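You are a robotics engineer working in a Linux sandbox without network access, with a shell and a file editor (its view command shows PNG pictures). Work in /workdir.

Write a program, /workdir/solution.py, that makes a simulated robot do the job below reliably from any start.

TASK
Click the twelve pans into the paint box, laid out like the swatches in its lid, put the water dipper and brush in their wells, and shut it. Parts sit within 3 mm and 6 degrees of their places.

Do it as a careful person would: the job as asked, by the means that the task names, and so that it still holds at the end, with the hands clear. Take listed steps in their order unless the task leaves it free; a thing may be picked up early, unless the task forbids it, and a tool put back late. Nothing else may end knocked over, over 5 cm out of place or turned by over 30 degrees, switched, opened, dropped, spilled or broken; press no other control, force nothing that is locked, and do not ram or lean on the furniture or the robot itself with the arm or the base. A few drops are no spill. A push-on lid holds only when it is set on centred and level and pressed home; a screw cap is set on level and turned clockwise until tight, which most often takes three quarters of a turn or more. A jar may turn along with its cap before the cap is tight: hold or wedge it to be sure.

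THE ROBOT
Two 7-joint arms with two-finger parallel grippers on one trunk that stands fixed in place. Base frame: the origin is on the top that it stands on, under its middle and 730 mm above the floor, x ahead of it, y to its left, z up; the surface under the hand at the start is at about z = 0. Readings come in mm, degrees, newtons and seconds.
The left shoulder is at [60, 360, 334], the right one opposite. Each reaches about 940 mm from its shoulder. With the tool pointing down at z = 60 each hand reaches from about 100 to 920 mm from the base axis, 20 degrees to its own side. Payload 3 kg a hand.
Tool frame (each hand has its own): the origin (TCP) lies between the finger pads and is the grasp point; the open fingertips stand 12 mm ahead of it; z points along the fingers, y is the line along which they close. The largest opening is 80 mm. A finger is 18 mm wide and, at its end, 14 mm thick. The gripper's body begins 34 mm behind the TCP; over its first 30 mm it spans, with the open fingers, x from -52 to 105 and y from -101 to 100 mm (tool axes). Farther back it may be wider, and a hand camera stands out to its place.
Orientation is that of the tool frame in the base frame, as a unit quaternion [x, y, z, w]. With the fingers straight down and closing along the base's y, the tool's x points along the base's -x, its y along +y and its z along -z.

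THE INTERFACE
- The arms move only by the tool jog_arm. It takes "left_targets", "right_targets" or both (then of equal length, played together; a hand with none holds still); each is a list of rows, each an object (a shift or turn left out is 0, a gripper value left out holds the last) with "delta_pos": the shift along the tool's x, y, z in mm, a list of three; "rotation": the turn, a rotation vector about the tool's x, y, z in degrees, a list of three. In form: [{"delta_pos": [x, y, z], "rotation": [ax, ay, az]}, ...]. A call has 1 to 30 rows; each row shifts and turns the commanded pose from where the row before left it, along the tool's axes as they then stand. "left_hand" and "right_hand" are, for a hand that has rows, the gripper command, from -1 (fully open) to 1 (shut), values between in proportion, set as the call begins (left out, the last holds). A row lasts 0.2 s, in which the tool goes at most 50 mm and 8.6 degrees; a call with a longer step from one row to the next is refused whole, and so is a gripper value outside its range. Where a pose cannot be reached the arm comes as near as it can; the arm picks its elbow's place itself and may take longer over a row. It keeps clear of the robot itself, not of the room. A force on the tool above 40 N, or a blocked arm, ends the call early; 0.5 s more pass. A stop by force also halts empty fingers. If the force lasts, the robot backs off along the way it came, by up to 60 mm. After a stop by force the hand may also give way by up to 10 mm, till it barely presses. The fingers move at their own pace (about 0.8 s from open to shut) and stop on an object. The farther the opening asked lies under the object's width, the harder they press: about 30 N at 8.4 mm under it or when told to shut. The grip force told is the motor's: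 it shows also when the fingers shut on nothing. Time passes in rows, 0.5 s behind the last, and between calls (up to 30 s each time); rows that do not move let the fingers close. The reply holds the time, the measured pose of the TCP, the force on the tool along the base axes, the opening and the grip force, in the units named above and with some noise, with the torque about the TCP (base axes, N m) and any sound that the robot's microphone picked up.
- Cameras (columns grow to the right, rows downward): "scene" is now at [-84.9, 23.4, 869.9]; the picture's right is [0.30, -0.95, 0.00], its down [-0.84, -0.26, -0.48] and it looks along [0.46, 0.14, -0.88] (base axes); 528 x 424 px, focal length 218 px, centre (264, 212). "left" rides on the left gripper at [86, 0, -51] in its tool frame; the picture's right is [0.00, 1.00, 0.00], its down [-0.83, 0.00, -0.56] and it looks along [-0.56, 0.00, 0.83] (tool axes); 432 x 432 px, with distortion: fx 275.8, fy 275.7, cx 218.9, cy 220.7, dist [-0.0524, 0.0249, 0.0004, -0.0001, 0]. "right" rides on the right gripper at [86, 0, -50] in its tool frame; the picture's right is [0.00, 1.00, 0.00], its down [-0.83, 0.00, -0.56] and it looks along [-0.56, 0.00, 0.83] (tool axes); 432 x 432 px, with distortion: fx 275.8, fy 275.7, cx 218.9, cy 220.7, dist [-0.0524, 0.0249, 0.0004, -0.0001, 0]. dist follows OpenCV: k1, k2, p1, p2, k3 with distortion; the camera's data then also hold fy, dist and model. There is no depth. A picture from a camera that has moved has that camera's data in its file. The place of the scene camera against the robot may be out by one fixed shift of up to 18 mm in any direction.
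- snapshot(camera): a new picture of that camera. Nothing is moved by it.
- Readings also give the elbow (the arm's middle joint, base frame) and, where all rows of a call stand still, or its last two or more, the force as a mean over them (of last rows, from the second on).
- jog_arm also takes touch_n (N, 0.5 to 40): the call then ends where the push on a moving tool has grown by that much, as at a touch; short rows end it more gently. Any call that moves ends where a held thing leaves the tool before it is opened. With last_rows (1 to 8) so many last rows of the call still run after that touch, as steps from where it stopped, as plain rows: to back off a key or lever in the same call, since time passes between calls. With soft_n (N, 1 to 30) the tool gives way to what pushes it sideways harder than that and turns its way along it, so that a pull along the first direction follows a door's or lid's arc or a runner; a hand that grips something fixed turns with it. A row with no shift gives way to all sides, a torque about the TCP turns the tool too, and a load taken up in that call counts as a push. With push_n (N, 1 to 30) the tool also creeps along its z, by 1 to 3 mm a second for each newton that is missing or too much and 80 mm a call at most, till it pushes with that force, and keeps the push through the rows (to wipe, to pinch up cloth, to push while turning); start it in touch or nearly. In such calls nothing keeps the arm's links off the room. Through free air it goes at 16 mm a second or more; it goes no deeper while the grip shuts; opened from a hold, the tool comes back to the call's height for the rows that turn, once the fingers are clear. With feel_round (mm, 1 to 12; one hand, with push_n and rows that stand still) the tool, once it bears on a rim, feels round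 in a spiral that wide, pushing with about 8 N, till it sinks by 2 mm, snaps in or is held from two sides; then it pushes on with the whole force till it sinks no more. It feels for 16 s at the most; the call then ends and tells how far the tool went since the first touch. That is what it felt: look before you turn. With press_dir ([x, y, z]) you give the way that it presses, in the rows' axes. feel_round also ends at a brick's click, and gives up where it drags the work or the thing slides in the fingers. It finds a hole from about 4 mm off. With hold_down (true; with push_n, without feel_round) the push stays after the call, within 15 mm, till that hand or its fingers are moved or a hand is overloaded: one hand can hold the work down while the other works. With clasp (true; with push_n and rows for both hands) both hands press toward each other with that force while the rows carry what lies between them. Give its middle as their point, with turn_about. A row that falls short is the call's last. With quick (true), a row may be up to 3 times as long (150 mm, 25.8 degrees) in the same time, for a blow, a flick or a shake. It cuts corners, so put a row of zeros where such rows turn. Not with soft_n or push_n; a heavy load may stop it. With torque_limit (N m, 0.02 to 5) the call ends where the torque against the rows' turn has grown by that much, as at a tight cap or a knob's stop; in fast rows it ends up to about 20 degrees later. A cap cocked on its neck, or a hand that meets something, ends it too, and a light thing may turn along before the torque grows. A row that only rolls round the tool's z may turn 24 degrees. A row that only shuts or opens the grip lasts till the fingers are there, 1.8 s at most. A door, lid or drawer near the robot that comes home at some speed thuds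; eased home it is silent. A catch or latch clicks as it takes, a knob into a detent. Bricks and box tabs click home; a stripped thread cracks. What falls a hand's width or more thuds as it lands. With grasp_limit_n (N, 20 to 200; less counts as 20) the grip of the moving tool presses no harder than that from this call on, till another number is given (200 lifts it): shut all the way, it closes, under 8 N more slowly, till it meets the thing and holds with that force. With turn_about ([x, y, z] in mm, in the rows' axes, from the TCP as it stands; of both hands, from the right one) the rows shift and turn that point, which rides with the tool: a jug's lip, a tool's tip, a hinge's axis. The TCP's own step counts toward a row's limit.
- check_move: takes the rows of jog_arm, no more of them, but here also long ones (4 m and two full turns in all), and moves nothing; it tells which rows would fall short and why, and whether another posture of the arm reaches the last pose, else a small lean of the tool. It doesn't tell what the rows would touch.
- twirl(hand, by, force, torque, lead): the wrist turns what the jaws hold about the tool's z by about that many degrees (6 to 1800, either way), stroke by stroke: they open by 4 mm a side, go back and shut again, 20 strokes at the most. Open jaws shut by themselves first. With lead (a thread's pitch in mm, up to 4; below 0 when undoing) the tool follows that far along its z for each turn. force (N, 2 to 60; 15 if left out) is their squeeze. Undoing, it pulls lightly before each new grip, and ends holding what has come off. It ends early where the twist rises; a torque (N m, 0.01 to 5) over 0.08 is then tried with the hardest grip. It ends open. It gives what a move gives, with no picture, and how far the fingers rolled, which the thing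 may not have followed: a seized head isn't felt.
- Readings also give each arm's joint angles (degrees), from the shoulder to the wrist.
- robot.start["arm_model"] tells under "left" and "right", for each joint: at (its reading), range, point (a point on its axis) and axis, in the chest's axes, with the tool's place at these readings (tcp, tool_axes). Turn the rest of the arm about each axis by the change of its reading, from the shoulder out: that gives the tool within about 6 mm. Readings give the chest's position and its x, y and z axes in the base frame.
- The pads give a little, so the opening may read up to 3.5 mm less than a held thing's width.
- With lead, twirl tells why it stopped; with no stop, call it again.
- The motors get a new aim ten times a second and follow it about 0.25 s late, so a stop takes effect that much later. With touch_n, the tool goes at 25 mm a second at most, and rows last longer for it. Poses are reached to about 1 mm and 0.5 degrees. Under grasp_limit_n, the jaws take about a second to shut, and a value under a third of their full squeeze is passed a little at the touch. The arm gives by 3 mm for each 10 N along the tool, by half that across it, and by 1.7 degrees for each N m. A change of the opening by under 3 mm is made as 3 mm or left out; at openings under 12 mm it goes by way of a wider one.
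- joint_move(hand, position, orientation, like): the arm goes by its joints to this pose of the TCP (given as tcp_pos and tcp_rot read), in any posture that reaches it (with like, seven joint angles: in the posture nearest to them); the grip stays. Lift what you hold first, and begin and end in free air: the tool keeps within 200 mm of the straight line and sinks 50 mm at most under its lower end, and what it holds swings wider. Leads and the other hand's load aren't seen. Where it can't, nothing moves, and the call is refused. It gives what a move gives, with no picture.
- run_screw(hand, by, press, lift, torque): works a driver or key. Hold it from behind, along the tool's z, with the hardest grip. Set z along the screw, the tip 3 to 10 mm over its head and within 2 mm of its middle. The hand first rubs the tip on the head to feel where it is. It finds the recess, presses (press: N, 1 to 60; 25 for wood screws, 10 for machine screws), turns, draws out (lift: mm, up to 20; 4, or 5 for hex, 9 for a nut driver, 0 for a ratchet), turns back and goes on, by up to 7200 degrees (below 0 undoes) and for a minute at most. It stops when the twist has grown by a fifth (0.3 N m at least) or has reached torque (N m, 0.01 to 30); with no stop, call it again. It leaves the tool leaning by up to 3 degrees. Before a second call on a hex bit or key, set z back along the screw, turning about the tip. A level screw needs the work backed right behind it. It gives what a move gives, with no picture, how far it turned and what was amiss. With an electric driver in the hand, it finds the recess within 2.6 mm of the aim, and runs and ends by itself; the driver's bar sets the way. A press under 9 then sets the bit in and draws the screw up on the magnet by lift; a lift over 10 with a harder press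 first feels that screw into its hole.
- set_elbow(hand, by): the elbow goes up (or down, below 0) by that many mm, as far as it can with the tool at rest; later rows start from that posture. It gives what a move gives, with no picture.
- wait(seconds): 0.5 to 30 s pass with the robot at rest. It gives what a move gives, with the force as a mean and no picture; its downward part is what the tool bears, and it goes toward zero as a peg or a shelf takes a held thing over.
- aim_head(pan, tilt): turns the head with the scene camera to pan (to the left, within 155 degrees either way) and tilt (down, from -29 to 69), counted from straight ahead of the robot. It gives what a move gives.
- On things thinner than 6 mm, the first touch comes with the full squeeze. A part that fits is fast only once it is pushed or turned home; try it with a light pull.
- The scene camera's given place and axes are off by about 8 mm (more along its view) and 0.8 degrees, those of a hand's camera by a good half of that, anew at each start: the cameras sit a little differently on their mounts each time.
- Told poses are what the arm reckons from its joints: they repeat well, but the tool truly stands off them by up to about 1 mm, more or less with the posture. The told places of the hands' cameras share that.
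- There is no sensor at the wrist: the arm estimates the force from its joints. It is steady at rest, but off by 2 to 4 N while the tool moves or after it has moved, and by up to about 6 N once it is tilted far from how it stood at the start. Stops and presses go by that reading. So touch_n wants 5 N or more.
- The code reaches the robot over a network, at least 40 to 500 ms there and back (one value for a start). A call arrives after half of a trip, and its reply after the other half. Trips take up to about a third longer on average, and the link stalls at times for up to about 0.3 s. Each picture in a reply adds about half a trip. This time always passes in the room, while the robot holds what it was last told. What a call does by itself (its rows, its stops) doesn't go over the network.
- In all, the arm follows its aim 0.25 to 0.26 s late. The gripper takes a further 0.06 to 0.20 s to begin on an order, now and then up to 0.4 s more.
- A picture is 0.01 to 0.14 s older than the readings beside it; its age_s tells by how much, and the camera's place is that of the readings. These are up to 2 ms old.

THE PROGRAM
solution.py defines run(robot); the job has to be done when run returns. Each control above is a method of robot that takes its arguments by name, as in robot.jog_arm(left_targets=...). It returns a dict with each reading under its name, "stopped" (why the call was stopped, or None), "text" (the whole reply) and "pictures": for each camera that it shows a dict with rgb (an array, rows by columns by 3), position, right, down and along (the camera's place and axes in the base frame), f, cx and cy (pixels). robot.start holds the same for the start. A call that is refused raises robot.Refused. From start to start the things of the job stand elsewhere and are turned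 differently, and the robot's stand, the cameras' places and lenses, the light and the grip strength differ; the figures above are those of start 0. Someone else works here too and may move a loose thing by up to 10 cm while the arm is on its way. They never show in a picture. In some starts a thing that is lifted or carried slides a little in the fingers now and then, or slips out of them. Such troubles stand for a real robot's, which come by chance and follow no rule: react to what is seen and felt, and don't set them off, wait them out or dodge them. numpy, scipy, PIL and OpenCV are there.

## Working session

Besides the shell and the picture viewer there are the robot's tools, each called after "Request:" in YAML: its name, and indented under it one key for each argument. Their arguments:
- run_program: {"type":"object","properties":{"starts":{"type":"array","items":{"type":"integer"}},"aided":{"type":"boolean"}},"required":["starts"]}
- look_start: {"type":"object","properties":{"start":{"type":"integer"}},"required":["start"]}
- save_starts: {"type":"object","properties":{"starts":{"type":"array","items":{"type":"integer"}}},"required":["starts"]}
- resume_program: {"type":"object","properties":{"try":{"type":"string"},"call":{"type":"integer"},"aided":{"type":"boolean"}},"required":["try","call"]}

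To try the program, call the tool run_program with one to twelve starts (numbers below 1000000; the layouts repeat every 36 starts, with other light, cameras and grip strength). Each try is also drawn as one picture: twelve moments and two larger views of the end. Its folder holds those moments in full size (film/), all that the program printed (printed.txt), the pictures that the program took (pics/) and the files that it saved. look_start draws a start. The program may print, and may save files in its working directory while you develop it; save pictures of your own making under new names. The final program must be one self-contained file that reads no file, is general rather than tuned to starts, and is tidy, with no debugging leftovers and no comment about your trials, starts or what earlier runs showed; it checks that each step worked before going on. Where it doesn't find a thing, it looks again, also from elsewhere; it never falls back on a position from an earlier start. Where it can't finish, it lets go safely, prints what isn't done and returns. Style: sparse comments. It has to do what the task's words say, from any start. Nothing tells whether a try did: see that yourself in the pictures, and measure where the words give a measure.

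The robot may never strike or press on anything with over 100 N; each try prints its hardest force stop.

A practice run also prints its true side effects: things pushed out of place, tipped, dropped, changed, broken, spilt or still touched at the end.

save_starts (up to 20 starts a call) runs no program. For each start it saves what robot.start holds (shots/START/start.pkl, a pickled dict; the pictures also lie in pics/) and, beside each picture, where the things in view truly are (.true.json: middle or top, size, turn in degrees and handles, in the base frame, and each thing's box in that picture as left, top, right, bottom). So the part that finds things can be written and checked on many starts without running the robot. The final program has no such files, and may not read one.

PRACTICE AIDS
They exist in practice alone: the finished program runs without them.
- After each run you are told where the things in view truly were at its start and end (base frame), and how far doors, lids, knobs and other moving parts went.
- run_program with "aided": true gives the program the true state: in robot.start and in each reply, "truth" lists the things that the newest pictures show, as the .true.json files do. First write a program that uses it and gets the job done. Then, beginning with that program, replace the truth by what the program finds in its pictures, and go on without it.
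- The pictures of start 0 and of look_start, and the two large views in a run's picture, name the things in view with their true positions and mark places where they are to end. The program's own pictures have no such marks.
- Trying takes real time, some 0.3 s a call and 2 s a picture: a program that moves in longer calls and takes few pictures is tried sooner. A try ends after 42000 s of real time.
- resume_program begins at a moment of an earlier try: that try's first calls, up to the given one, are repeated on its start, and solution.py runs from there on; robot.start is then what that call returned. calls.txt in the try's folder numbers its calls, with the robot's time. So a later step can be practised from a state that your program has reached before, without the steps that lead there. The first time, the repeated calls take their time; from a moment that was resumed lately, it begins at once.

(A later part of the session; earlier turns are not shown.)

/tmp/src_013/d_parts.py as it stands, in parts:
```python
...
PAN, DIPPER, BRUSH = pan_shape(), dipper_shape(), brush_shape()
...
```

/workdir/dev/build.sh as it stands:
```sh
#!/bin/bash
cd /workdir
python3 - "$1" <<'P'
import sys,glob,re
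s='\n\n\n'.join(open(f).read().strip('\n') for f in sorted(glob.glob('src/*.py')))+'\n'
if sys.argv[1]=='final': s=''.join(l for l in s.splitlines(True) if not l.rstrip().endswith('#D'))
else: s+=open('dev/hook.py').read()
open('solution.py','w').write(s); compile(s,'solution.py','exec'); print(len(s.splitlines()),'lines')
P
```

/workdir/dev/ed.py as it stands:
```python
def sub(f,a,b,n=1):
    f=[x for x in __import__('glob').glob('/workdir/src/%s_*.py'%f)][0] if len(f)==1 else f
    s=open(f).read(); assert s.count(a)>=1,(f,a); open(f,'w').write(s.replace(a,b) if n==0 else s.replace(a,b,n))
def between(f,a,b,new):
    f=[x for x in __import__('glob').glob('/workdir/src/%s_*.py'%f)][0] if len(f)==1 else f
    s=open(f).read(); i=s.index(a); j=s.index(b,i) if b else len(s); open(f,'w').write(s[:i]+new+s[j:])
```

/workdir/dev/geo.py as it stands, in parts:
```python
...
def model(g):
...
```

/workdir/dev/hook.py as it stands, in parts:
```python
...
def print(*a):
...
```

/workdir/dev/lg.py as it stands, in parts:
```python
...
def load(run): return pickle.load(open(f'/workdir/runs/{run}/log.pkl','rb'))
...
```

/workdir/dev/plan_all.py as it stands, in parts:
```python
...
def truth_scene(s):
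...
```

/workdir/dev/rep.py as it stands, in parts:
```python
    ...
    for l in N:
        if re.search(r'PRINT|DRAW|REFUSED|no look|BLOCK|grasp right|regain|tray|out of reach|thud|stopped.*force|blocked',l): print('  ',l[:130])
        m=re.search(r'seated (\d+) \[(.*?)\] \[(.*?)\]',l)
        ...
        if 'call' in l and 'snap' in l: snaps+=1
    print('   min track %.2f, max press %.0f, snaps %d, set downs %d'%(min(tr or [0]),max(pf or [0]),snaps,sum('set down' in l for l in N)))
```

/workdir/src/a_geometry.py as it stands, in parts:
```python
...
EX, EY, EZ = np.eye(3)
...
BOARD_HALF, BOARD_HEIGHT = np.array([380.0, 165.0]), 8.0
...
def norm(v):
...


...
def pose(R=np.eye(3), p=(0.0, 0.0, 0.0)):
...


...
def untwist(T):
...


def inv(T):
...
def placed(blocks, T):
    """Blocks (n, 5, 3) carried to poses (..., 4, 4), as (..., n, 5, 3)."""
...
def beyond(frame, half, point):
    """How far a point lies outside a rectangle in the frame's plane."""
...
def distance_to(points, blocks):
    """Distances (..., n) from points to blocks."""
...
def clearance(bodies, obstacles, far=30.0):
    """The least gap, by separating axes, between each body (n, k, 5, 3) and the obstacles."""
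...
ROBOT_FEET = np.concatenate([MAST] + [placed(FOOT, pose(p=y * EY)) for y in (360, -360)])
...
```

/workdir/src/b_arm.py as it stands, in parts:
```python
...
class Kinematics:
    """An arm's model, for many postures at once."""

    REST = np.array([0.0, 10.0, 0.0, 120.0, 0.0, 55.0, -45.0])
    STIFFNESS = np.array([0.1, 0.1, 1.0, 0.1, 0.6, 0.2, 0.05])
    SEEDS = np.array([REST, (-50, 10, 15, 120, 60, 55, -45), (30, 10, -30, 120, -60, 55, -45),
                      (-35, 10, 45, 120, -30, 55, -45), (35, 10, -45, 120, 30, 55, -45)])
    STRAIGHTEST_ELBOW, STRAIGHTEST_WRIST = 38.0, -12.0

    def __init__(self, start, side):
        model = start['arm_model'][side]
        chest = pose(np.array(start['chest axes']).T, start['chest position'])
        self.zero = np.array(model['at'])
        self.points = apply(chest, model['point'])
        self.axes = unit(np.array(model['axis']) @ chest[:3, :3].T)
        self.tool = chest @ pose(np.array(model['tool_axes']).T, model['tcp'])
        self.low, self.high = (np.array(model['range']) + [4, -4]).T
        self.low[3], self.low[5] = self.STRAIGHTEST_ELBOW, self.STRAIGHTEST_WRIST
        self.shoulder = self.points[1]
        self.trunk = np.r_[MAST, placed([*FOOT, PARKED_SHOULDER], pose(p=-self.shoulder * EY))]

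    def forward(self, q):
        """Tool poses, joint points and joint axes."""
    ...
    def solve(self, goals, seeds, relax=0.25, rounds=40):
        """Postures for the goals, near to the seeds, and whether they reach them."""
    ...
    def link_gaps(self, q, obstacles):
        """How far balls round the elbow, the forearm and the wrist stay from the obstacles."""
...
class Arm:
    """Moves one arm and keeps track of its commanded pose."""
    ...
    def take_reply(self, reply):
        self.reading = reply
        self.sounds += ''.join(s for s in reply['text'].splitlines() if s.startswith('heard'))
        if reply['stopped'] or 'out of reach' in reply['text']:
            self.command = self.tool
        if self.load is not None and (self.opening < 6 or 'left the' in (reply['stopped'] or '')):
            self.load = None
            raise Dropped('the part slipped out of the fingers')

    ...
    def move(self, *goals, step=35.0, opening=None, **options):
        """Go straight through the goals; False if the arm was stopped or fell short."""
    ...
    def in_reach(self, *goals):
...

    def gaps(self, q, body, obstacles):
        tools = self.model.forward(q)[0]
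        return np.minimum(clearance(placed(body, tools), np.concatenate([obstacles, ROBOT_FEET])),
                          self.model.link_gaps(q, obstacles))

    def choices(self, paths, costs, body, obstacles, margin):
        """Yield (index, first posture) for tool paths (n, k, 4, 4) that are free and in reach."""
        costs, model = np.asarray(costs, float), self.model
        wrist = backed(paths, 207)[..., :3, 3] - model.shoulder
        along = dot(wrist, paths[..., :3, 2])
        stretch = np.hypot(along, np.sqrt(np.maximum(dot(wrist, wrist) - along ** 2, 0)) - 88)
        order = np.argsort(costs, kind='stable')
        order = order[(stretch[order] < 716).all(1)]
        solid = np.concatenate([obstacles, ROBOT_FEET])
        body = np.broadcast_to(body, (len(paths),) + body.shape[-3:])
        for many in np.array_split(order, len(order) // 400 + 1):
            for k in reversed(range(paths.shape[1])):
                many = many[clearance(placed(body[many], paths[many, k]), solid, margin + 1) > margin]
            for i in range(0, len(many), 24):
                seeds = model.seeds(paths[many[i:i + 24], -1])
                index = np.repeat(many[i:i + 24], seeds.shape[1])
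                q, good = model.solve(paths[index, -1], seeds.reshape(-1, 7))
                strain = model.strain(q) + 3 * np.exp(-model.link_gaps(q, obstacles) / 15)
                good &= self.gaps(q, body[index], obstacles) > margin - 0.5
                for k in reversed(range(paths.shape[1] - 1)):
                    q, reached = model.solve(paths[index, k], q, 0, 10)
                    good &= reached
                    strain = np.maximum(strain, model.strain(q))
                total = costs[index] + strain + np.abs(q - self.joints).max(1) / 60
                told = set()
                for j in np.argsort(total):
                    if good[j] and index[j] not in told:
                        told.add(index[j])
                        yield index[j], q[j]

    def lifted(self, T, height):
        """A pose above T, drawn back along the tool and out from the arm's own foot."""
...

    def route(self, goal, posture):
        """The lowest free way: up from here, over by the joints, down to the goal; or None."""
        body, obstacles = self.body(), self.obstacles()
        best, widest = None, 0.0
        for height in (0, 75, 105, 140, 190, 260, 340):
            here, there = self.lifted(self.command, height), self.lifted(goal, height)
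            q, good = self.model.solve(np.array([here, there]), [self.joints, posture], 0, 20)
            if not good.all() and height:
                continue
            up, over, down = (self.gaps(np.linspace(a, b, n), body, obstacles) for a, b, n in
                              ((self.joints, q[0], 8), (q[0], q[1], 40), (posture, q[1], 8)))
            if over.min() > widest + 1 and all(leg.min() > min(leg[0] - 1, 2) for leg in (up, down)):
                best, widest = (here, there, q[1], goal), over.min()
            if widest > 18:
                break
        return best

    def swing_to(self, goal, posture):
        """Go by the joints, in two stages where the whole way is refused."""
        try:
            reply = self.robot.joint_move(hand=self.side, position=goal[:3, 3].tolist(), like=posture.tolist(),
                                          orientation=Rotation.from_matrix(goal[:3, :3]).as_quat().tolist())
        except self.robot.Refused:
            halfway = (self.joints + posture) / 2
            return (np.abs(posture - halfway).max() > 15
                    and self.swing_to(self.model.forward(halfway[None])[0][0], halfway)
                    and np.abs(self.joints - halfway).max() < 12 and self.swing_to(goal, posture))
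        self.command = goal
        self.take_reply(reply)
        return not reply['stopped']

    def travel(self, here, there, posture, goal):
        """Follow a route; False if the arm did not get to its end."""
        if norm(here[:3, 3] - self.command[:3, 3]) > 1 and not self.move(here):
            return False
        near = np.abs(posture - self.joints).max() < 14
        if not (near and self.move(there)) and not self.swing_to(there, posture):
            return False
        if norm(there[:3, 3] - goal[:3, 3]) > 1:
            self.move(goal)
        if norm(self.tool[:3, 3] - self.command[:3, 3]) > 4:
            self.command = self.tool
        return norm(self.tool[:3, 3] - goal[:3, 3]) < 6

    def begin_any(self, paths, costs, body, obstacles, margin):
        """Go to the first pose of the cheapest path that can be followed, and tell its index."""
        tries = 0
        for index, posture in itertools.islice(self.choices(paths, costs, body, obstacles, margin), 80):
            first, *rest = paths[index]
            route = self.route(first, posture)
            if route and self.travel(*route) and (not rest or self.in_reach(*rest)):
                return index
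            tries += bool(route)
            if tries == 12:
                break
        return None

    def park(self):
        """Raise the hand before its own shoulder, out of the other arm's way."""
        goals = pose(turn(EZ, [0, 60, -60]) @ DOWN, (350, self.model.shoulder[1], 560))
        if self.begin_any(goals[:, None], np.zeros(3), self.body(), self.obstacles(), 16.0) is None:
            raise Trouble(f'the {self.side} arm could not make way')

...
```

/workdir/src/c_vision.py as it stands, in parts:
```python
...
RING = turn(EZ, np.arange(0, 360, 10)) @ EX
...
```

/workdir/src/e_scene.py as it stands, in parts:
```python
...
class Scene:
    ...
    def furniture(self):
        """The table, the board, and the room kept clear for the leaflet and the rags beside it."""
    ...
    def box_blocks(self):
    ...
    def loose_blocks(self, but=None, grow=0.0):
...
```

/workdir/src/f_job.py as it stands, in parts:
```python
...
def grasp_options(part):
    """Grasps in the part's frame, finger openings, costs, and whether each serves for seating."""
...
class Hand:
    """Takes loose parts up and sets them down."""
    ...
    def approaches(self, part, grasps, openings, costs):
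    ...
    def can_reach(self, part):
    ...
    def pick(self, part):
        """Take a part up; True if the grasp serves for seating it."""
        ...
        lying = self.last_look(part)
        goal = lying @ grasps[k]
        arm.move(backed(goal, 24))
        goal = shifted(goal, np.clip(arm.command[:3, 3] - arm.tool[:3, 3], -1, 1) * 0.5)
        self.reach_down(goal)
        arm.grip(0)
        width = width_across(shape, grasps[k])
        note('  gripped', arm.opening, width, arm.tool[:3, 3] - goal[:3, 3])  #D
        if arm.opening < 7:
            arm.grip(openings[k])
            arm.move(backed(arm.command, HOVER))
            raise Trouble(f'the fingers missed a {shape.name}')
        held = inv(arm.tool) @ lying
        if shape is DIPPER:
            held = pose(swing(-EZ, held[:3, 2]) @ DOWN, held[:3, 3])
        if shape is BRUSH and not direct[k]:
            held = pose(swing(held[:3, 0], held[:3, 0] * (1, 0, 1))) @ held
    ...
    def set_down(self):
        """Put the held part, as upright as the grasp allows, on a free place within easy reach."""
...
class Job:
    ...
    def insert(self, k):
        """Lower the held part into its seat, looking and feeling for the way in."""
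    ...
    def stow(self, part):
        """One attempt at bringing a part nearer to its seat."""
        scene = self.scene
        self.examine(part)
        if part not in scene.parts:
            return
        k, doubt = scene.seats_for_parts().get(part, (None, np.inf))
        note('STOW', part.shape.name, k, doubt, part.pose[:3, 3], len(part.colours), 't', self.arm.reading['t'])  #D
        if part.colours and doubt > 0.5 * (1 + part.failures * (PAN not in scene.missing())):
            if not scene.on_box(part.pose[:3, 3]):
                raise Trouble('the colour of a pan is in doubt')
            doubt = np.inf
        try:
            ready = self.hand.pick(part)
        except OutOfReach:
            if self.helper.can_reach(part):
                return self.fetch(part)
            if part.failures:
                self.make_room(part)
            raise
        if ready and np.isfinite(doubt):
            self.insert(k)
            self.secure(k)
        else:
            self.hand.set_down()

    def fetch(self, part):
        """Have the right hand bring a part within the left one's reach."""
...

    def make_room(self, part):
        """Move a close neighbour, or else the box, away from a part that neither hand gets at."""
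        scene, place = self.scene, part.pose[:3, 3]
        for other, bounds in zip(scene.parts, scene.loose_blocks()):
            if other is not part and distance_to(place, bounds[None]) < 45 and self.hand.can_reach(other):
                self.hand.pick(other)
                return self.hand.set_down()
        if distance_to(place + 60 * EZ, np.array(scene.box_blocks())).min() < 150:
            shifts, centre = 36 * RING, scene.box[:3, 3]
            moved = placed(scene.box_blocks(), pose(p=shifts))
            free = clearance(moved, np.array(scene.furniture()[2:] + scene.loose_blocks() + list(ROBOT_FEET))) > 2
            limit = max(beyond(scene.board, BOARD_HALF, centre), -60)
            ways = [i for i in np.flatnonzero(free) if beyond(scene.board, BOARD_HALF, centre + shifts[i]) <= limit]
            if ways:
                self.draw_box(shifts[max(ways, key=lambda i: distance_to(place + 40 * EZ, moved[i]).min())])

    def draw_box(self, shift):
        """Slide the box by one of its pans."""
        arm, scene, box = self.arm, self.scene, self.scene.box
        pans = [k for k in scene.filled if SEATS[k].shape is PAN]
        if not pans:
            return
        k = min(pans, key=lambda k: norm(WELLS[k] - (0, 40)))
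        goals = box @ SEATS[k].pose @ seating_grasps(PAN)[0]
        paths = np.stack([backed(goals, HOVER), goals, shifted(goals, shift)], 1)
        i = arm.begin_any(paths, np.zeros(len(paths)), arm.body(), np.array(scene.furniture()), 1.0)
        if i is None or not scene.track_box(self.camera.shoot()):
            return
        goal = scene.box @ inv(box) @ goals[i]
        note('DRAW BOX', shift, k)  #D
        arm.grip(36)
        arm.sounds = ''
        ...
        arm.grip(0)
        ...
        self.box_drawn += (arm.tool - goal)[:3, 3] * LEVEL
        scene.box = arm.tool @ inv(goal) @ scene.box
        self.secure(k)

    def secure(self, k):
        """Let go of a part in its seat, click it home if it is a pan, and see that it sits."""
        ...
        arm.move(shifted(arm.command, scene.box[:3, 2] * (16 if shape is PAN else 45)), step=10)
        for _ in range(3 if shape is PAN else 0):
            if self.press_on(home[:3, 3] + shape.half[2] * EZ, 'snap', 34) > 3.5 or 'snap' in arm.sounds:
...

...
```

Request:
run_program:
  starts: [0,35,15,19]
  aided: true

```text
start 0: the program ran to its end; ended at 1572 s after 1033 calls; force stops 0; side effects: none; picture: runs/015_start0/film.png
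truly, at the start (base frame, mm): paint box middle [441.0, 216.0, 12.0], turned 39.0 degrees; water dipper middle [148.0, -27.0, 17.0], turned 91.0 degrees; watercolor brush middle [724.0, -17.0, 14.0], turned 162.0 degrees; yellow paint pan middle [290.0, 146.0, 15.0], turned 162.0 degrees; orange paint pan middle [199.0, 102.0, 15.0], turned 10.0 degrees; red paint pan middle [222.0, 334.0, 7.0], turned -132.0 degrees; pink paint pan middle [603.0, 298.0, 7.0], turned -158.0 degrees; purple paint pan middle [85.0, 193.0, 10.0], turned -91.0 degrees; blue paint pan middle [627.0, 251.0, 7.0], turned 180.0 degrees; teal paint pan middle [113.0, 97.0, 15.0], turned -111.0 degrees; green paint pan middle [615.0, 198.0, 7.0], turned 86.0 degrees; beige paint pan middle [812.0, 299.0, 7.0], turned 156.0 degrees; brown paint pan middle [625.0, 151.0, 15.0], turned -27.0 degrees; gray paint pan middle [725.0, 311.0, 7.0], turned -67.0 degrees; black paint pan middle [476.0, 56.0, 15.0], turned -20.0 degrees; green project board middle [450.0, 10.0, 4.0], turned -180.0 degrees
truly, at the end (base frame, mm): paint box middle [442.0, 214.0, 12.0], turned 38.0 degrees; water dipper middle [486.0, 277.0, 20.0], turned -169.0 degrees; watercolor brush middle [473.0, 177.0, 21.0], turned 38.0 degrees; yellow paint pan middle [353.0, 202.0, 21.0], turned 38.0 degrees; orange paint pan middle [372.0, 216.0, 21.0], turned -142.0 degrees; red paint pan middle [222.0, 334.0, 7.0], turned -132.0 degrees; pink paint pan middle [409.0, 245.0, 19.0], turned -142.0 degrees; purple paint pan middle [427.0, 259.0, 19.0], turned 38.0 degrees; blue paint pan middle [446.0, 274.0, 18.0], turned -142.0 degrees; teal paint pan middle [384.0, 162.0, 23.0], turned -142.0 degrees; green paint pan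 middle [402.0, 177.0, 22.0], turned 38.0 degrees; beige paint pan middle [421.0, 191.0, 22.0], turned 38.0 degrees; brown paint pan middle [440.0, 205.0, 21.0], turned 37.0 degrees; gray paint pan middle [458.0, 220.0, 21.0], turned -142.0 degrees; black paint pan middle [477.0, 234.0, 20.0], turned 38.0 degrees; green project board middle [452.0, 6.0, 4.0], turned 180.0 degrees
truly, parts that move: paint box lid turns from 0 (shut) to 150 (open) degrees: 150 at the start, 145.1 to 150 on the way, 150 at the end
Trying again: no way to take hold of a pan.
Trying again: no way to take hold of a pan.
Trying again: no way to take hold of a pan.
Trying again: no way to take hold of a pan.
Trying again: no way to take hold of a pan.
Trying again: no way to take hold of a pan.
Not done: 1 pan not in place, lid not shut.
cpu 416 s, wall 1650 s, 1034 calls, 138 pictures

start 35: the program ran to its end; ended at 1206 s after 808 calls; force stops 0; side effects: none; picture: runs/015_start35/film.png
truly, at the start (base frame, mm): paint box middle [550.0, 150.0, 15.0], turned -180.0 degrees; water dipper middle [323.0, -12.0, 17.0], turned 96.0 degrees; watercolor brush middle [862.0, -14.0, 14.0], turned -130.0 degrees; orange paint pan middle [306.0, 194.0, 15.0], turned 178.0 degrees; red paint pan middle [216.0, 164.0, 15.0], turned -131.0 degrees; pink paint pan middle [752.0, 233.0, 12.0], turned -137.0 degrees; purple paint pan middle [218.0, 256.0, 7.0], turned 108.0 degrees; blue paint pan middle [562.0, 370.0, 7.0], turned -89.0 degrees; teal paint pan middle [268.0, 268.0, 7.0], turned 98.0 degrees; green paint pan middle [762.0, 290.0, 7.0], turned 157.0 degrees; brown paint pan middle [603.0, 291.0, 7.0], turned 103.0 degrees; gray paint pan middle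 [889.0, 103.0, 15.0], turned 109.0 degrees; paint box lid middle [550.0, 15.0, 46.0], turned to 150.0 degrees (shut 0.0, open 150.0); paint box leaflet middle [515.0, -254.0, 133.0], turned -168.0 degrees; green project board middle [550.0, 60.0, 4.0], turned -180.0 degrees
truly, at the end (base frame, mm): paint box middle [551.0, 150.0, 15.0], turned -180.0 degrees; water dipper middle [478.0, 128.0, 26.0], turned 22.0 degrees; watercolor brush middle [550.0, 199.0, 23.0], turned 180.0 degrees; yellow paint pan middle [629.0, 106.0, 24.0], turned 180.0 degrees; orange paint pan middle [605.0, 106.0, 24.0], turned -180.0 degrees; red paint pan middle [582.0, 106.0, 24.0], turned -180.0 degrees; pink paint pan middle [558.0, 106.0, 24.0], turned 0.0 degrees; purple paint pan middle [535.0, 106.0, 24.0], turned -180.0 degrees; blue paint pan middle [511.0, 106.0, 24.0], turned -180.0 degrees; teal paint pan middle [629.0, 156.0, 24.0], turned -180.0 degrees; green paint pan middle [605.0, 156.0, 24.0], turned 180.0 degrees; beige paint pan middle [582.0, 156.0, 24.0], turned -179.0 degrees; brown paint pan middle [558.0, 156.0, 24.0], turned -180.0 degrees; gray paint pan middle [535.0, 156.0, 24.0], turned 180.0 degrees; black paint pan middle [511.0, 156.0, 24.0], turned 179.0 degrees; paint box lid middle [551.0, 151.0, 35.0], turned to -0.0 degrees (shut 0.0, open 150.0)
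truly, parts that move: paint box lid turns from 0 (shut) to 150 (open) degrees: 150 at the start, -0 to 150 on the way, -0 at the end
Trying again: the fingers missed a brush.
The paint box is filled and shut.
cpu 76 s, wall 1097 s, 809 calls, 100 pictures

start 15: the program ran to its end; ended at 1035 s after 762 calls; force stops 0; side effects: none; picture: runs/015_start15/film.png
truly, at the start (base frame, mm): paint box middle [560.0, 208.0, 13.0], turned 36.0 degrees; water dipper middle [317.0, -93.0, 17.0], turned -156.0 degrees; watercolor brush middle [835.0, -37.0, 14.0], turned 54.0 degrees; yellow paint pan middle [489.0, 55.0, 15.0], turned -22.0 degrees; orange paint pan middle [320.0, 295.0, 7.0], turned 148.0 degrees; red paint pan middle [242.0, 91.0, 15.0], turned -69.0 degrees; pink paint pan middle [770.0, 326.0, 7.0], turned 70.0 degrees; purple paint pan middle [175.0, 218.0, 7.0], turned -72.0 degrees; blue paint pan middle [749.0, 258.0, 7.0], turned -88.0 degrees; teal paint pan middle [312.0, 64.0, 15.0], turned -153.0 degrees; green paint pan middle [753.0, 121.0, 15.0], turned 96.0 degrees; beige paint pan middle [840.0, 101.0, 15.0], turned -96.0 degrees; brown paint pan middle [730.0, 189.0, 11.0], turned 75.0 degrees; gray paint pan middle [904.0, 183.0, 12.0], turned -71.0 degrees; black paint pan middle [390.0, 78.0, 15.0], turned 173.0 degrees; green project board middle [550.0, 10.0, 4.0], turned -180.0 degrees
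truly, at the end (base frame, mm): paint box middle [561.0, 207.0, 12.0], turned 37.0 degrees; water dipper middle [607.0, 270.0, 20.0], turned 1.0 degrees; watercolor brush middle [591.0, 169.0, 22.0], turned 37.0 degrees; yellow paint pan middle [473.0, 196.0, 22.0], turned -143.0 degrees; orange paint pan middle [491.0, 210.0, 21.0], turned 36.0 degrees; red paint pan middle [510.0, 224.0, 20.0], turned -144.0 degrees; pink paint pan middle [529.0, 238.0, 19.0], turned 37.0 degrees; purple paint pan middle [548.0, 252.0, 19.0], turned 37.0 degrees; blue paint pan middle [567.0, 267.0, 18.0], turned 36.0 degrees; teal paint pan middle [503.0, 156.0, 24.0], turned -143.0 degrees; green paint pan middle [521.0, 170.0, 23.0], turned 37.0 degrees; beige paint pan middle [540.0, 184.0, 22.0], turned -143.0 degrees; brown paint pan middle [559.0, 198.0, 21.0], turned 37.0 degrees; gray paint pan middle [578.0, 213.0, 21.0], turned -143.0 degrees; black paint pan middle [597.0, 227.0, 20.0], turned -143.0 degrees; paint box lid middle [562.0, 208.0, 32.0], turned to -0.0 degrees (shut 0.0, open 150.0)
truly, parts that move: paint box lid turns from 0 (shut) to 150 (open) degrees: 150 at the start, -0 to 150 on the way, -0 at the end
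Trying again: no place to set a pan down.
Trying again: the fingers missed a pan.
Trying again: the dipper does not lie as it did.
The paint box is filled and shut.
cpu 74 s, wall 969 s, 763 calls, 94 pictures

start 19: the program ran to its end; ended at 1042 s after 713 calls; force stops 0; side effects: none; picture: runs/015_start19/film.png
truly, at the start (base frame, mm): paint box middle [550.0, 150.0, 15.0], turned -180.0 degrees; water dipper middle [246.0, 21.0, 17.0], turned 143.0 degrees; watercolor brush middle [761.0, 84.0, 14.0], turned -151.0 degrees; yellow paint pan middle [421.0, 148.0, 15.0], turned -151.0 degrees; orange paint pan middle [235.0, 147.0, 15.0], turned -35.0 degrees; red paint pan middle [329.0, 381.0, 7.0], turned -75.0 degrees; pink paint pan middle [575.0, 384.0, 7.0], turned -43.0 degrees; purple paint pan middle [330.0, 204.0, 15.0], turned 102.0 degrees; blue paint pan middle [554.0, 280.0, 7.0], turned -35.0 degrees; teal paint pan middle [211.0, 195.0, 15.0], turned 137.0 degrees; green paint pan middle [754.0, 200.0, 15.0], turned 91.0 degrees; beige paint pan middle [926.0, 246.0, 10.0], turned 68.0 degrees; brown paint pan middle [658.0, 279.0, 7.0], turned 137.0 degrees; gray paint pan middle [836.0, 236.0, 11.0], turned -47.0 degrees; black paint pan middle [480.0, 273.0, 7.0], turned -170.0 degrees; paint box lid middle [550.0, 15.0, 46.0], turned to 150.0 degrees (shut 0.0, open 150.0)
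truly, at the end (base frame, mm): paint box middle [551.0, 150.0, 15.0], turned -180.0 degrees; water dipper middle [478.0, 128.0, 26.0], turned 54.0 degrees; watercolor brush middle [551.0, 198.0, 23.0], turned -180.0 degrees; yellow paint pan middle [629.0, 106.0, 24.0], turned 180.0 degrees; orange paint pan middle [606.0, 106.0, 24.0], turned 0.0 degrees; red paint pan middle [582.0, 106.0, 24.0], turned 0.0 degrees; pink paint pan middle [559.0, 106.0, 24.0], turned 0.0 degrees; purple paint pan middle [535.0, 106.0, 24.0], turned -180.0 degrees; blue paint pan middle [512.0, 106.0, 24.0], turned 180.0 degrees; teal paint pan middle [629.0, 156.0, 24.0], turned 0.0 degrees; green paint pan middle [606.0, 156.0, 24.0], turned 0.0 degrees; beige paint pan middle [582.0, 156.0, 24.0], turned -180.0 degrees; brown paint pan middle [559.0, 156.0, 24.0], turned -180.0 degrees; gray paint pan middle [535.0, 156.0, 24.0], turned 0.0 degrees; black paint pan middle [512.0, 156.0, 24.0], turned 180.0 degrees; paint box lid middle [551.0, 151.0, 35.0], turned to -0.0 degrees (shut 0.0, open 150.0)
truly, parts that move: paint box lid turns from 0 (shut) to 150 (open) degrees: 150 at the start, -0 to 150 on the way, -0 at the end
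The paint box is filled and shut.
cpu 55 s, wall 955 s, 714 calls, 85 pictures
```

```bash
cd /workdir && python3 dev/rep.py 015
```

```text
== 015_start0
   [148] PRINT Trying again: no way to take hold of a pan.
   [155] STOW pan 4 inf [ 85.24 191.89   9.59] 0 t 220.10
   [502]    call jog_arm ['left hand out of reach, approached as far as the arm can: row 5 (row 5: joint 4 at its end (1 is at the sh
   [505]    call jog_arm ['left hand out of reach, approached as far as the arm can: row 5 (row 5: joint 4 at its end (1 is at the sh
   [508]    call jog_arm ['left hand out of reach, approached as far as the arm can: row 5 (row 5: joint 4 at its end (1 is at the sh
   [511]    call jog_arm ['left hand out of reach, approached as far as the arm can: row 3 (row 3: joint 4 at its end (1 is at the sh
   [514]    call jog_arm ['left hand out of reach, approached as far as the arm can: row 3 (row 3: joint 4 at its end (1 is at the sh
   [573] DRAW BOX [ 23.14 -27.58   0.  ] 3
   [622] PRINT Trying again: no way to take hold of a pan.
   [633]    call jog_arm ["right hand out of reach, approached as far as the arm can: row 2 (row 2: the arm would meet the robot's bo
   [636]    call jog_arm ["right hand out of reach, approached as far as the arm can: row 5 (row 5: the arm would meet the robot's bo
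   [639]    call jog_arm ["right hand out of reach, approached as far as the arm can: row 1 (row 1: the arm would meet the robot's bo
   [646]    call jog_arm ["right hand out of reach, approached as far as the arm can: row 1 (row 1: the arm would meet the robot's bo
   [649]    call jog_arm ["right hand out of reach, approached as far as the arm can: row 6 (row 6: the arm would meet the robot's bo
   [652]    call jog_arm ["right hand out of reach, approached as far as the arm can: row 2 (row 2: the arm would meet the robot's bo
   [655]    call jog_arm ["right hand out of reach, approached as far as the arm can: row 5 (row 5: the arm would meet the robot's bo
   [658]    call jog_arm ["right hand out of reach, approached as far as the arm can: row 1 (row 1: the arm would meet the robot's bo
   [665]    call jog_arm ["right hand out of reach, approached as far as the arm can: row 1 (row 1: the arm would meet the robot's bo
   [668]    call jog_arm ["right hand out of reach, approached as far as the arm can: row 6 (row 6: the arm would meet the robot's bo
   [672]    REFUSED joint_move it found no way there; nothing moved
   [675] PRINT Trying again: no way to take hold of a pan.
   [684]    call jog_arm ["right hand out of reach, approached as far as the arm can: row 2 (row 2: the arm would meet the robot's bo
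   [687]    call jog_arm ["right hand out of reach, approached as far as the arm can: row 5 (row 5: the arm would meet the robot's bo
   [694]    call jog_arm ["right hand out of reach, approached as far as the arm can: row 6 (row 6: the arm would meet the robot's bo
   [697]    call jog_arm ["right hand out of reach, approached as far as the arm can: row 5 (row 5: the arm would meet the robot's bo
   [700]    call jog_arm ["right hand out of reach, approached as far as the arm can: row 2 (row 2: the arm would meet the robot's bo
   [703]    call jog_arm ["right hand out of reach, approached as far as the arm can: row 6 (row 6: the arm would meet the robot's bo
   [706]    call jog_arm ["right hand out of reach, approached as far as the arm can: row 5 (row 5: the arm would meet the robot's bo
   [713]    call jog_arm ["right hand out of reach, approached as far as the arm can: row 1 (row 1: the arm would meet the robot's bo
   [716]    call jog_arm ["right hand out of reach, approached as far as the arm can: row 6 (row 6: the arm would meet the robot's bo
   [719]    call jog_arm ["right hand out of reach, approached as far as the arm can: row 5 (row 5: the arm would meet the robot's bo
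   [724] PRINT Trying again: no way to take hold of a pan.
   [789] tray [(array([377., 178.,  25.]), 91, np.float64(0.47)), (array([377., 178.,  25.]), 88, np.float64(0.46)), (array([377., 17
   [798] tray [(array([375., 215.,  21.]), 68, np.float64(0.21)), (array([461., 284.,  18.]), 66, np.float64(0.21)), (array([444., 27
   [807]    call jog_arm ["right hand out of reach, approached as far as the arm can: row 2 (row 2: the arm would meet the robot's bo
   [810]    call jog_arm ["right hand out of reach, approached as far as the arm can: row 5 (row 5: the arm would meet the robot's bo
   [816]    REFUSED joint_move it found no way there; nothing moved
   [817]    REFUSED joint_move it found no way there; nothing moved
   [820]    call jog_arm ["right hand out of reach, approached as far as the arm can: row 6 (row 6: the arm would meet the robot's bo
   [823]    call jog_arm ["right hand out of reach, approached as far as the arm can: row 5 (row 5: the arm would meet the robot's bo
   [829]    REFUSED joint_move it found no way there; nothing moved
   [830]    REFUSED joint_move it found no way there; nothing moved
   [835] PRINT Trying again: no way to take hold of a pan.
   [852]    call jog_arm ["right hand out of reach, approached as far as the arm can: row 1 (row 1: the arm would meet the robot's bo
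   [855]    call jog_arm ["right hand out of reach, approached as far as the arm can: row 6 (row 6: the arm would meet the robot's bo
   [858]    call jog_arm ["right hand out of reach, approached as far as the arm can: row 5 (row 5: the arm would meet the robot's bo
   [865]    call jog_arm ["right hand out of reach, approached as far as the arm can: row 1 (row 1: the arm would meet the robot's bo
   [867]    call jog_arm ["right hand out of reach, approached as far as the arm can: row 1 (row 1: the arm would meet the robot's bo
   [870]    call jog_arm ["right hand out of reach, approached as far as the arm can: row 6 (row 6: the arm would meet the robot's bo
   [873]    call jog_arm ["right hand out of reach, approached as far as the arm can: row 5 (row 5: the arm would meet the robot's bo
   [876]    call jog_arm ["right hand out of reach, approached as far as the arm can: row 1 (row 1: the arm would meet the robot's bo
   [881] PRINT Trying again: no way to take hold of a pan.
   [946] tray [(array([376., 176.,  23.]), 174, np.float64(0.75)), (array([376., 176.,  23.]), 174, np.float64(0.75)), (array([481., 
   [955] tray [(array([382., 219.,  20.]), 77, np.float64(0.18)), (array([461., 284.,  18.]), 63, np.float64(0.24)), (array([368., 20
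   [1012] DRAW BOX [-22.12  25.29  -0.  ] 3
   [1033] PRINT Not done: 1 pan not in place, lid not shut.
   [1033] PRINT cpu 416 s, wall 1650 s, 1034 calls, 138 pictures
   min track 0.79, max press 34, snaps 12, set downs 4
== 015_start15
   [63] PRINT Trying again: no place to set a pan down.
   [338] PRINT Trying again: the fingers missed a pan.
   [590]    REFUSED joint_move it found no way there; nothing moved
   [592]    REFUSED joint_move it found no way there; nothing moved
   [594]    REFUSED joint_move it found no way there; nothing moved
   [596]    REFUSED joint_move it found no way there; nothing moved
   [597]    REFUSED joint_move it found no way there; nothing moved
   [598]    REFUSED joint_move it found no way there; nothing moved
   [663] PRINT Trying again: the dipper does not lie as it did.
   [762] PRINT The paint box is filled and shut.
   [762] PRINT cpu 74 s, wall 969 s, 763 calls, 94 pictures
   min track 0.78, max press 24, snaps 12, set downs 6
== 015_start19
   [713] PRINT The paint box is filled and shut.
   [713] PRINT cpu 55 s, wall 955 s, 714 calls, 85 pictures
   min track 0.82, max press 23, snaps 12, set downs 6
== 015_start35
   [621]    REFUSED joint_move it found no way there; nothing moved
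   [623]    REFUSED joint_move it found no way there; nothing moved
   [625]    REFUSED joint_move it found no way there; nothing moved
   [627]    REFUSED joint_move it found no way there; nothing moved
   [628]    REFUSED joint_move it found no way there; nothing moved
   [722] grasp right FETCH [  40.62   -0.56   11.46  -16.47 -156.73   -3.27] cost 40.89 lean 22.49 [   8.5   64.6   18.6   67.1  -15.
   [733] PRINT Trying again: the fingers missed a brush.
   [743] grasp right FETCH [  40.68    0.     11.46   -0.   -157.5    -0.  ] cost 38.49 lean 22.49 [   8.3   65.3   18.8   65.8  -14.
   [790]   seated 0 [-0.12 -0.05  0.07  0.19  0.23 -0.13] [31.03  0.2 ]
   [808] PRINT The paint box is filled and shut.
   [808] PRINT cpu 76 s, wall 1097 s, 809 calls, 100 pictures
   min track 0.75, max press 24, snaps 12, set downs 8
```

```bash
cd /workdir && cat > dev/nt.sh <<'E'
#!/bin/bash
# nt.sh RUN from to
awk -v a=$2 -v b=$3 '{i=substr($1,2,length($1)-2)+0; if(i>=a&&i<=b) print}' /workdir/runs/$1/notes.txt | grep -v " press " | cut -c1-${4:-180}
E
cat > dev/calls.py <<'E'
import sys,pickle,numpy as np
np.set_printoptions(suppress=True,precision=0,linewidth=200)
L=pickle.load(open(f'/workdir/runs/{sys.argv[1]}/log.pkl','rb')); side=sys.argv[4] if len(sys.argv)>4 else 'left'
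for i in range(int(sys.argv[2]),int(sys.argv[3])+1):
    n,kw,r=L[i]
    x=[np.array(kw['position']),np.array(kw['like'])] if n=='joint_move' else [{k:(len(v) if 'targ' in k else round(v,2)) for k,v in kw.items() if k!='camera'}]
    print(i,n[:5],*x,*(['->',np.array(r[side+'_tcp_pos']),np.array(r[side+'_joint angles']),r[side+'_opening'],np.array(r[side+'_wrist_force'])] if isinstance(r,dict) and side+'_tcp_pos' in r and n not in('wait','snapshot','check_move') else []))
E
chmod +x dev/nt.sh; dev/nt.sh 015_start15 50 75; dev/nt.sh 015_start15 326 360; dev/nt.sh 015_start15 578 589;  python3 dev/calls.py 015_start15 588 603; dev/nt.sh 015_start35 718 750; python3 dev/calls.py 015_start35 620 631;  dev/nt.sh 015_start0 499 503 330; python3 dev/calls.py 015_start0 500 503
```

```text
[52]   place pan [319.77 294.79   6.33] tilt 0 ev 286 m 0.83 1 2
[52] STOW pan 1 0.00 [319.77 294.79   6.33] 3 t 86.80
[56] grasp left FETCH [   0.91   -0.      9.44 -179.61    0.     11.77] cost 31.58 lean 7.50 [-46.2  22.   72.4 173.1  69.3 -21.2 -78.1]
[59]   hover [-0.05 -0.1  -0.05  0.01 -0.01  0.1 ] 0.80 [319.87 294.85   6.29]
[62]   gripped 29.10 30.00 [ 0.43 -0.19  0.01]
[63] PRINT Trying again: no place to set a pan down.
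[68] set down [370.    -5.    14.78] lean -9.00 tilt 1.69
[328]   place pan [839.42 101.62  14.29] tilt 0 ev 260 m 0.71 1 2
[328]   place pan [752.89 121.27  14.02] tilt 0 ev 377 m 0.81 1 3
[328] STOW pan 7 0.00 [752.89 121.27  14.02] 6 t 460.00
[330] grasp left direct [  0.   0.  12.   0. 180.   0.] cost 0.00 lean 0.01 [ 30.   53.5 -14.7  78.2  15.6  50.2 107.1]
[333]   hover [-0.01  0.06  0.01  0.03  0.05 -0.12] 0.92 [752.83 121.26  14.04]
[336]   gripped 0.00 30.00 [-0.27 -0.27 -0.21]
[338] PRINT Trying again: the fingers missed a pan.
[343]   place pan [839.61 101.47  14.22] tilt 0 ev 359 m 0.74 1 3
[343]   place pan [894.23 189.13  18.79] tilt 80 ev 26 m 0.30 1 0
[343] STOW pan 8 0.00 [839.61 101.47  14.22] 4 t 479.00
[347] grasp left FETCH [  0.     1.81   9.26 119.27 119.27 -15.7 ] cost 33.30 lean 15.00 [ 16.2  62.3   4.1  65.2 -10.6  38.4  18.6]
[350]   hover [ 0.08 -0.11  0.01  0.05 -0.06 -0.12] 0.90 [839.73 101.53  14.23]
[353]   gripped 18.20 19.00 [-0.18 -0.49 -0.33]
[356] set down [670.    55.    14.54] lean -15.00 tilt 0.13
[579]    call jog_arm ['heard: snap']
[584]   track box [ 0.02  0.13  0.14 -0.02  0.09  0.03] 0.91
[584]   seated 2 [-0.2   0.   -0.08  0.22  0.2  -0.13] [76.86  0.78]
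[589]   place pan [174.67 218.25   6.64] tilt 0 ev 372 m 0.84 1 3
[589] STOW pan 4 0.00 [174.67 218.25   6.64] 4 t 806.70
588 wait {'seconds': 0.5}
589 snaps {}
590 joint [175. 218.  54.] [ 41.  10.  23. 165. 147.  -7. 114.]
591 joint [215. 106.  50.] [ 47.   7.  13. 164.  72.  20.  56.] -> [215. 106.  50.] [ 50.   7.   9. 164.  73.  20.  56.] 80.0 [-2.  0.  1.]
592 joint [175. 218.  54.] [ 41.  10.  23. 165. 147.  -7. 114.]
593 joint [225. 153.  47.] [ 46.   8.  16. 165. 110.   6.  85.] -> [225. 153.  46.] [ 45.   8.  17. 165. 110.   6.  85.] 80.0 [-3.  0.  0.]
594 joint [175. 218.  54.] [ 41.  10.  23. 165. 147.  -7. 114.]
595 joint [208. 187.  48.] [ 43.   9.  20. 165. 129.  -0. 100.] -> [208. 187.  48.] [ 45.   9.  19. 165. 128.  -0. 102.] 80.0 [1. 0. 1.]
596 joint [175. 218.  54.] [ 41.  10.  23. 165. 147.  -7. 114.]
597 joint [175. 218.  56.] [ 38.   9.  26. 165. 149.  -8. 112.]
598 joint [175. 218.  58.] [ 37.   9.  27. 165. 150.  -8. 111.]
599 joint [183. 191.  49.] [ 56.   8.   2. 164. -12.  45.  -2.] -> [183. 191.  49.] [ 54.   8.   4. 164. -13.  46.  -2.] 80.0 [-1.  1.  2.]
600 check {'left_targets': 2}
601 jog_a {'left_targets': 2, 'left_hand': -0.1} -> [183. 191.  49.] [ 54.   8.   4. 164. -13.  46.  -2.] 44.1 [-1.  1.  1.]
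602 wait {'seconds': 0.5}
603 snaps {}
[722] grasp right FETCH [  40.62   -0.56   11.46  -16.47 -156.73   -3.27] cost 40.89 lean 22.49 [   8.5   64.6   18.6   67.1  -15.6   29.4 -192.2]
[726]   gripped 6.80 16.61 [-0.18  0.53  0.03]
[733] PRINT Trying again: the fingers missed a brush.
[738]   place brush [869.92 -19.    13.39] tilt 0 ev 83 m 0.40 1 0
[738] STOW brush 13 0.00 [869.92 -19.    13.39] 0 t 1082.50
[743] grasp right FETCH [  40.68    0.     11.46   -0.   -157.5    -0.  ] cost 38.49 lean 22.49 [   8.3   65.3   18.8   65.8  -14.1   30.1 -195.7]
[747]   gripped 7.20 12.50 [-0.25 -0.26  0.04]
620 snaps {}
621 joint [215. 263.  56.] [ -32.   10.   41.  168. -151.   -1.  -93.]
622 joint [315. 244.  42.] [ -0.   8.  21. 165. -74.  22. -46.] -> [315. 244.  42.] [  1.   8.  20. 165. -74.  22. -45.] 80.2 [-0.  2.  1.]
623 joint [215. 263.  56.] [ -32.   10.   41.  168. -151.   -1.  -93.]
624 joint [279. 234.  45.] [ -16.    9.   30.  167. -113.   11.  -69.] -> [280. 234.  46.] [ -14.    9.   29.  167. -114.   10.  -68.] 80.2 [ 1. -0. -0.]
625 joint [215. 263.  56.] [ -32.   10.   41.  168. -151.   -1.  -93.]
626 joint [248. 242.  50.] [ -23.    9.   35.  168. -132.    5.  -81.] -> [249. 242.  50.] [ -21.    9.   33.  167. -134.    4.  -79.] 80.2 [1. 0. 1.]
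627 joint [215. 263.  56.] [ -32.   10.   41.  168. -151.   -1.  -93.]
628 joint [215. 263.  57.] [ -33.    9.   41.  169. -151.   -1.  -93.]
629 jog_a {'left_targets': 2} -> [303. 208.  75.] [  -9.    3.   22.  170.  -82.   -0. -128.] 80.2 [-0.  2.  1.]
630 joint [293. 172.  75.] [ 37.   7.   7. 155. -20.  47. -10.] -> [293. 172.  75.] [ 34.   7.  10. 155. -20.  47. -10.] 80.2 [ 1.  1. -0.]
631 jog_a {'left_targets': 3} -> [225. 232.  51.] [ 33.   3.  10. 170. -25.  36.  -4.] 80.2 [-0. -0. -0.]
[499]   place pan [113.64  97.05  14.32] tilt 0 ev 370 m 0.84 1 3
[499] STOW pan 6 0.00 [113.64  97.05  14.32] 5 t 643.70
[502]    call jog_arm ['left hand out of reach, approached as far as the arm can: row 5 (row 5: joint 4 at its end (1 is at the shoulder); short by 24.0 mm and 0.0 degrees)']
500 jog_a {'left_targets': 7} -> [194.   2. 260.] [ 59.  -5.   2. 134.  17.  82.  24.] 80.1 [-1.  2.  1.]
501 joint [145.  15. 260.] [ 63. -35.  12. 166.  26.  39. -55.] -> [146.  15. 260.] [ 64. -35.  12. 166.  25.  39. -55.] 80.1 [-0.  1.  2.]
502 jog_a {'left_targets': 7} -> [129.  71. 140.] [ 20. -55.  76. 174.  90.  56. -94.] 80.1 [-0.  0.  2.]
503 jog_a {'left_targets': 4} -> [147.  15. 261.] [ 15. -61.  57. 161.  66.  70. -84.] 80.1 [-1.  0.  1.]
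```

```bash
cd /workdir && python3 - <<'E'
import sys; sys.path.insert(0,'dev')
from ed import *
sub('b','STRAIGHTEST_ELBOW, STRAIGHTEST_WRIST = 38.0, -12.0','STRAIGHTEST_ELBOW, STRAIGHTEST_WRIST, FOREARM_ROLL = 38.0, -12.0, 115.0')
sub('b','''        self.shoulder = self.points[1]
''','''        self.low[4], self.high[4] = -self.FOREARM_ROLL, self.FOREARM_ROLL
        self.shoulder = self.points[1]
''')
sub('b','self.opening < 6','self.opening < 3.5')
sub('f','arm.opening < 7','arm.opening < 4.5')
between('b','    def gaps(self','    def choices','''    def gaps(self, tools, q, body, obstacles):
        return np.minimum(clearance(placed(body, tools), np.r_[obstacles, ROBOT_FEET]),
                          self.model.link_gaps(q, obstacles))

''')
sub('b','''                strain = model.strain(q) + 3 * np.exp(-model.link_gaps(q, obstacles) / 15)
                good &= self.gaps(q, body[index], obstacles) > margin - 0.5
''','''                room = model.link_gaps(q, obstacles)
                strain = model.strain(q) + 3 * np.exp(-room / 15)
                good &= room > margin
''')
between('b','    def route(self','    def swing_to','''    def route(self, goal, posture):
        """The lowest free way up from here, over by the joints and down to the goal; or None."""
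        body, obstacles = self.body(), self.obstacles()
        best, widest = None, 0.0
        for height in (0, 75, 105, 140, 190, 260, 340):
            legs = np.concatenate([np.linspace(T, self.lifted(T, height), 8) for T in (self.command, goal)])
            q, good = self.model.solve(legs, np.repeat([self.joints, posture], 8, 0), 0, 20)
            if norm(legs[7, :3, 3] - legs[0, :3, 3]) < 1:
                q[:8], good[:8] = self.joints, True
            if not good[4:].all():
                continue
            across = np.linspace(q[7], q[15], 40)
            over = self.gaps(self.model.forward(across)[0], across, body, obstacles).min()
            straight = self.gaps(legs, q, body, obstacles).reshape(2, 8)
            if over > widest + 1 and (straight.min(1) > np.minimum(straight[:, 0] - 1, 2)).all():
                best, widest = (legs[7], legs[15], q[15]), over
            if widest > 18:
                break
        return best

''')
between('b','    def travel(self','        near = np.abs','''    def travel(self, goal, posture):
        """Follow a route, planned anew after each rise; False if the arm did not get to its end."""
        for _ in range(4):
            route = self.route(goal, posture)
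            if route is None:
                return False
            if norm(route[0][:3, 3] - self.command[:3, 3]) < 1:
                break
            self.move(route[0])
        else:
            return False
        _, there, posture = route
''')
between('b','        tries = 0\n','    def park','''        tries = 0
        for index, posture in itertools.islice(self.choices(paths, costs, body, obstacles, margin), 80):
            first, *rest = paths[index]
            before = self.reading
            if self.travel(first, posture) and (not rest or self.in_reach(*rest)):
                return index
            tries += self.reading is not before
            if tries == 10:
                break
        return None

''')
between('f','''        try:
            ready =''','''        if ready and''','''        try:
            ready = self.hand.pick(part)
        except OutOfReach:
            if part.failures and self.make_room(part) or not self.helper.can_reach(part):
                raise
            return self.fetch(part)
''')
between('f','    def make_room','    def draw_box','''    def make_room(self, part):
        """Move a close neighbour, or else the box, away from a part; False if neither is in the way."""
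        scene, place = self.scene, part.pose[:3, 3]
        for other, bounds in zip(scene.parts, scene.loose_blocks()):
            if other is not part and distance_to(place, bounds[None]) < 45 and self.hand.can_reach(other):
                self.hand.pick(other)
                self.hand.set_down()
                return True
        shifts, centre = 36 * RING, scene.box[:3, 3]
        moved = placed(scene.box_blocks(), pose(p=shifts))
        free = clearance(moved, np.array(scene.furniture()[2:] + scene.loose_blocks() + list(ROBOT_FEET))) > 2
        limit = max(beyond(scene.board, BOARD_HALF, centre), -60)
        ways = [i for i in np.flatnonzero(free) if beyond(scene.board, BOARD_HALF, centre + shifts[i]) <= limit]
        if not ways or distance_to(place + 60 * EZ, np.array(scene.box_blocks())).min() > 130:
            return False
        self.draw_box(shifts[max(ways, key=lambda i: distance_to(place + 40 * EZ, moved[i]).min())])
        return True

''')
sub('f','''inv(goal) @ scene.box
        self.secure(k)''','''inv(goal) @ scene.box
        self.secure(k, presses=1)''')
sub('f','def secure(self, k):','def secure(self, k, presses=3):')
sub('f','range(3 if shape is PAN else 0)','range(presses if shape is PAN else 0)')
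sub('dev/rep.py','|out of reach|','|')
sub('dev/rep.py',"    print('   min track","    print('   out of reach',sum('out of reach' in l for l in N),end='')\n    print('   min track")
E
dev/build.sh dev;  timeout 400 python3 -u dev/plan_all.py | cut -c1-190 | sed 's/ lid.*\]\] / /' | grep "NONE\|RIGHT\|lid"; dev/nt.sh 015_start0 140 200 150
```

```text
1875 lines
0 14 10.8s NONE red pa [222. 334.] t0|f|f|f
1 14 10.1s f|f|f|f|RIGHT purple
14 13 4.8s f|f|f|RIGHT waterc
35 11 4.2s f|f|f|f|f|RIGHT waterc
[143]   track box [-0.09 -0.19  0.09 -0.01  0.04 -0.01] 0.90
[143]   seated 1 [-0.02 -0.02 -0.16  0.05 -0.54  0.01] [68.    0.65]
[148]   place pan [222.34 334.68   6.63] tilt 0 ev 170 m 0.76 1 1
[148] STOW pan 2 0.00 [222.34 334.68   6.63] 2 t 204.20
[148] PRINT Trying again: no way to take hold of a pan.
[155]   place pan [113.73  97.34  14.51] tilt 0 ev 363 m 0.86 1 3
[155]   place pan [ 85.24 191.89   9.59] tilt 90 ev 123 m 0.68 1 2
[155] STOW pan 4 inf [ 85.24 191.89   9.59] 0 t 220.10
[157] grasp left FETCH [ -8.05  -0.89  -4.17  76.93  16.39 155.99] cost 57.34 lean 37.49 [ 79.1   7.3   4.7 165.1  -5.1  45.2  -0.3]
[160]   hover [-0.08  0.01  0.08 -0.12  0.02  0.01] 0.70 [ 85.25 191.97   9.67]
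[163]   gripped 30.60 32.05 [-0.14 -0.23  0.09]
[166] set down [272.    55.    18.59] lean 45.00 tilt 82.77
[181]   place pan [476.96  56.89  14.7 ] tilt 0 ev 289 m 0.62 1 3
[181]   place pan [349.34 198.79  22.33] tilt 180 ev 16 m 0.04 3 0
[181]   place pan [272.63  56.26  17.53] tilt 90 ev 60 m 0.44 1 0
[184]   place pan [272.69  56.01  17.44] tilt 90 ev 131 m 0.46 1 1
[184] STOW pan 4 0.00 [272.69  56.01  17.44] 2 t 268.60
[186] grasp left FETCH [ -6.47   0.     2.68 149.66  -0.   100.  ] cost 35.25 lean 22.50 [  33.7   12.8   14.   151.2   36.1   31.  -146.8]
[189]   hover [-0.07 -0.09  0.    0.08 -0.01 -0.02] 0.54 [272.72  55.93  17.51]
[192]   gripped 29.40 30.00 [0.63 0.44 0.04]
[197] set down [302.    55.    17.62] lean 45.00 tilt 22.33
```

```bash
cd /workdir && grep -A4 "STOW pan 4" runs/013_start1/notes.txt | head -5 | cut -c1-200; cat > /tmp/t4.py <<'E'
import sys; sys.path.insert(0,'/workdir/dev')
from plan_all import *
sc=truth_scene(1); p=[p for p in sc.parts if 'purple' in p.name][0]; sc.parts=[p]; print(untwist(p.pose))
G,O,C,D=grasp_options(p)
for mode in (0,1,2):
  for h in (Hand(sc,Arm(sc.arm.robot,'right',sc.obstacles)),Hand(sc,Arm(sc.arm.robot,'left',sc.obstacles)))[mode>0:]:
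    paths,costs,B,obs,m=h.approaches(p,G,O,C); model=h.arm.model; tr=model.trunk
    if mode==1: model.trunk=model.trunk[4:]
    if mode==2: model.low[4]=-160; model.high[4]=160
    R=list(itertools.islice(h.arm.choices(paths,costs,B,obs,m),3)); model.trunk=tr
    for i,q in R:
        q,_=model.solve(paths[i,1:],q,0,10)
        print(mode,h.arm.side,untwist(G[i])[:3],'%.0f'%C[i],q.round(),model.link_gaps(q,obs),paths[i,1,:3,2])
E
timeout 200 python3 /tmp/t4.py
```

```text
[461] STOW pan 4 0.00 [64.08 57.54 12.7 ] 5 t 536.30
[465] grasp FETCH [   4.16   -4.51   10.   -153.09   37.28   51.91] cost 44.02 lean 24.49 [  98.6    4.5   -6.3  163.5  148.1   13.6 -193.8]
[468]   hover [-0.03  0.01 -0.19  0.07  0.03  0.15] 0.89 [64.14 57.51 12.51]
[471]   gripped 34.20 36.44 [-0.41 -0.1   0.02]
[474] set down [240.   55.   19.6] lean -21.00 tilt 18.33
[  64.     57.     11.5   -17.39  -23.08 -104.1 ]
0 right [ 0.62  3.48 10.74] 44 [[ 30.  46.  47. 127. -14.  55.  55.]] [44.59] [-0.45 -0.45 -0.77]
0 right [-4.82  3.48 13.18] 49 [[ 31.  47.  47. 126. -14.  56.  55.]] [49.24] [-0.45 -0.45 -0.77]
0 right [ 0.62  3.48 10.74] 50 [[ 30.  46.  47. 127. -14.  55.  55.]] [44.59] [-0.45 -0.45 -0.77]
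2 left [ 1.92  1.8  11.42] 39 [[ -10.   51.   55.  161. -142.   25.   45.]] [104.81] [-0.17 -0.39 -0.91]
2 left [-3.52  1.19 13.94] 41 [[  -1.   41.   56.  162. -151.   25.   77.]] [76.43] [-0.09 -0.41 -0.91]
2 left [ 2.09  2.54 11.25] 43 [[ 101.   14.   -9.  160.  130.   22. -182.]] [5.51] [-0.27 -0.33 -0.91]
```

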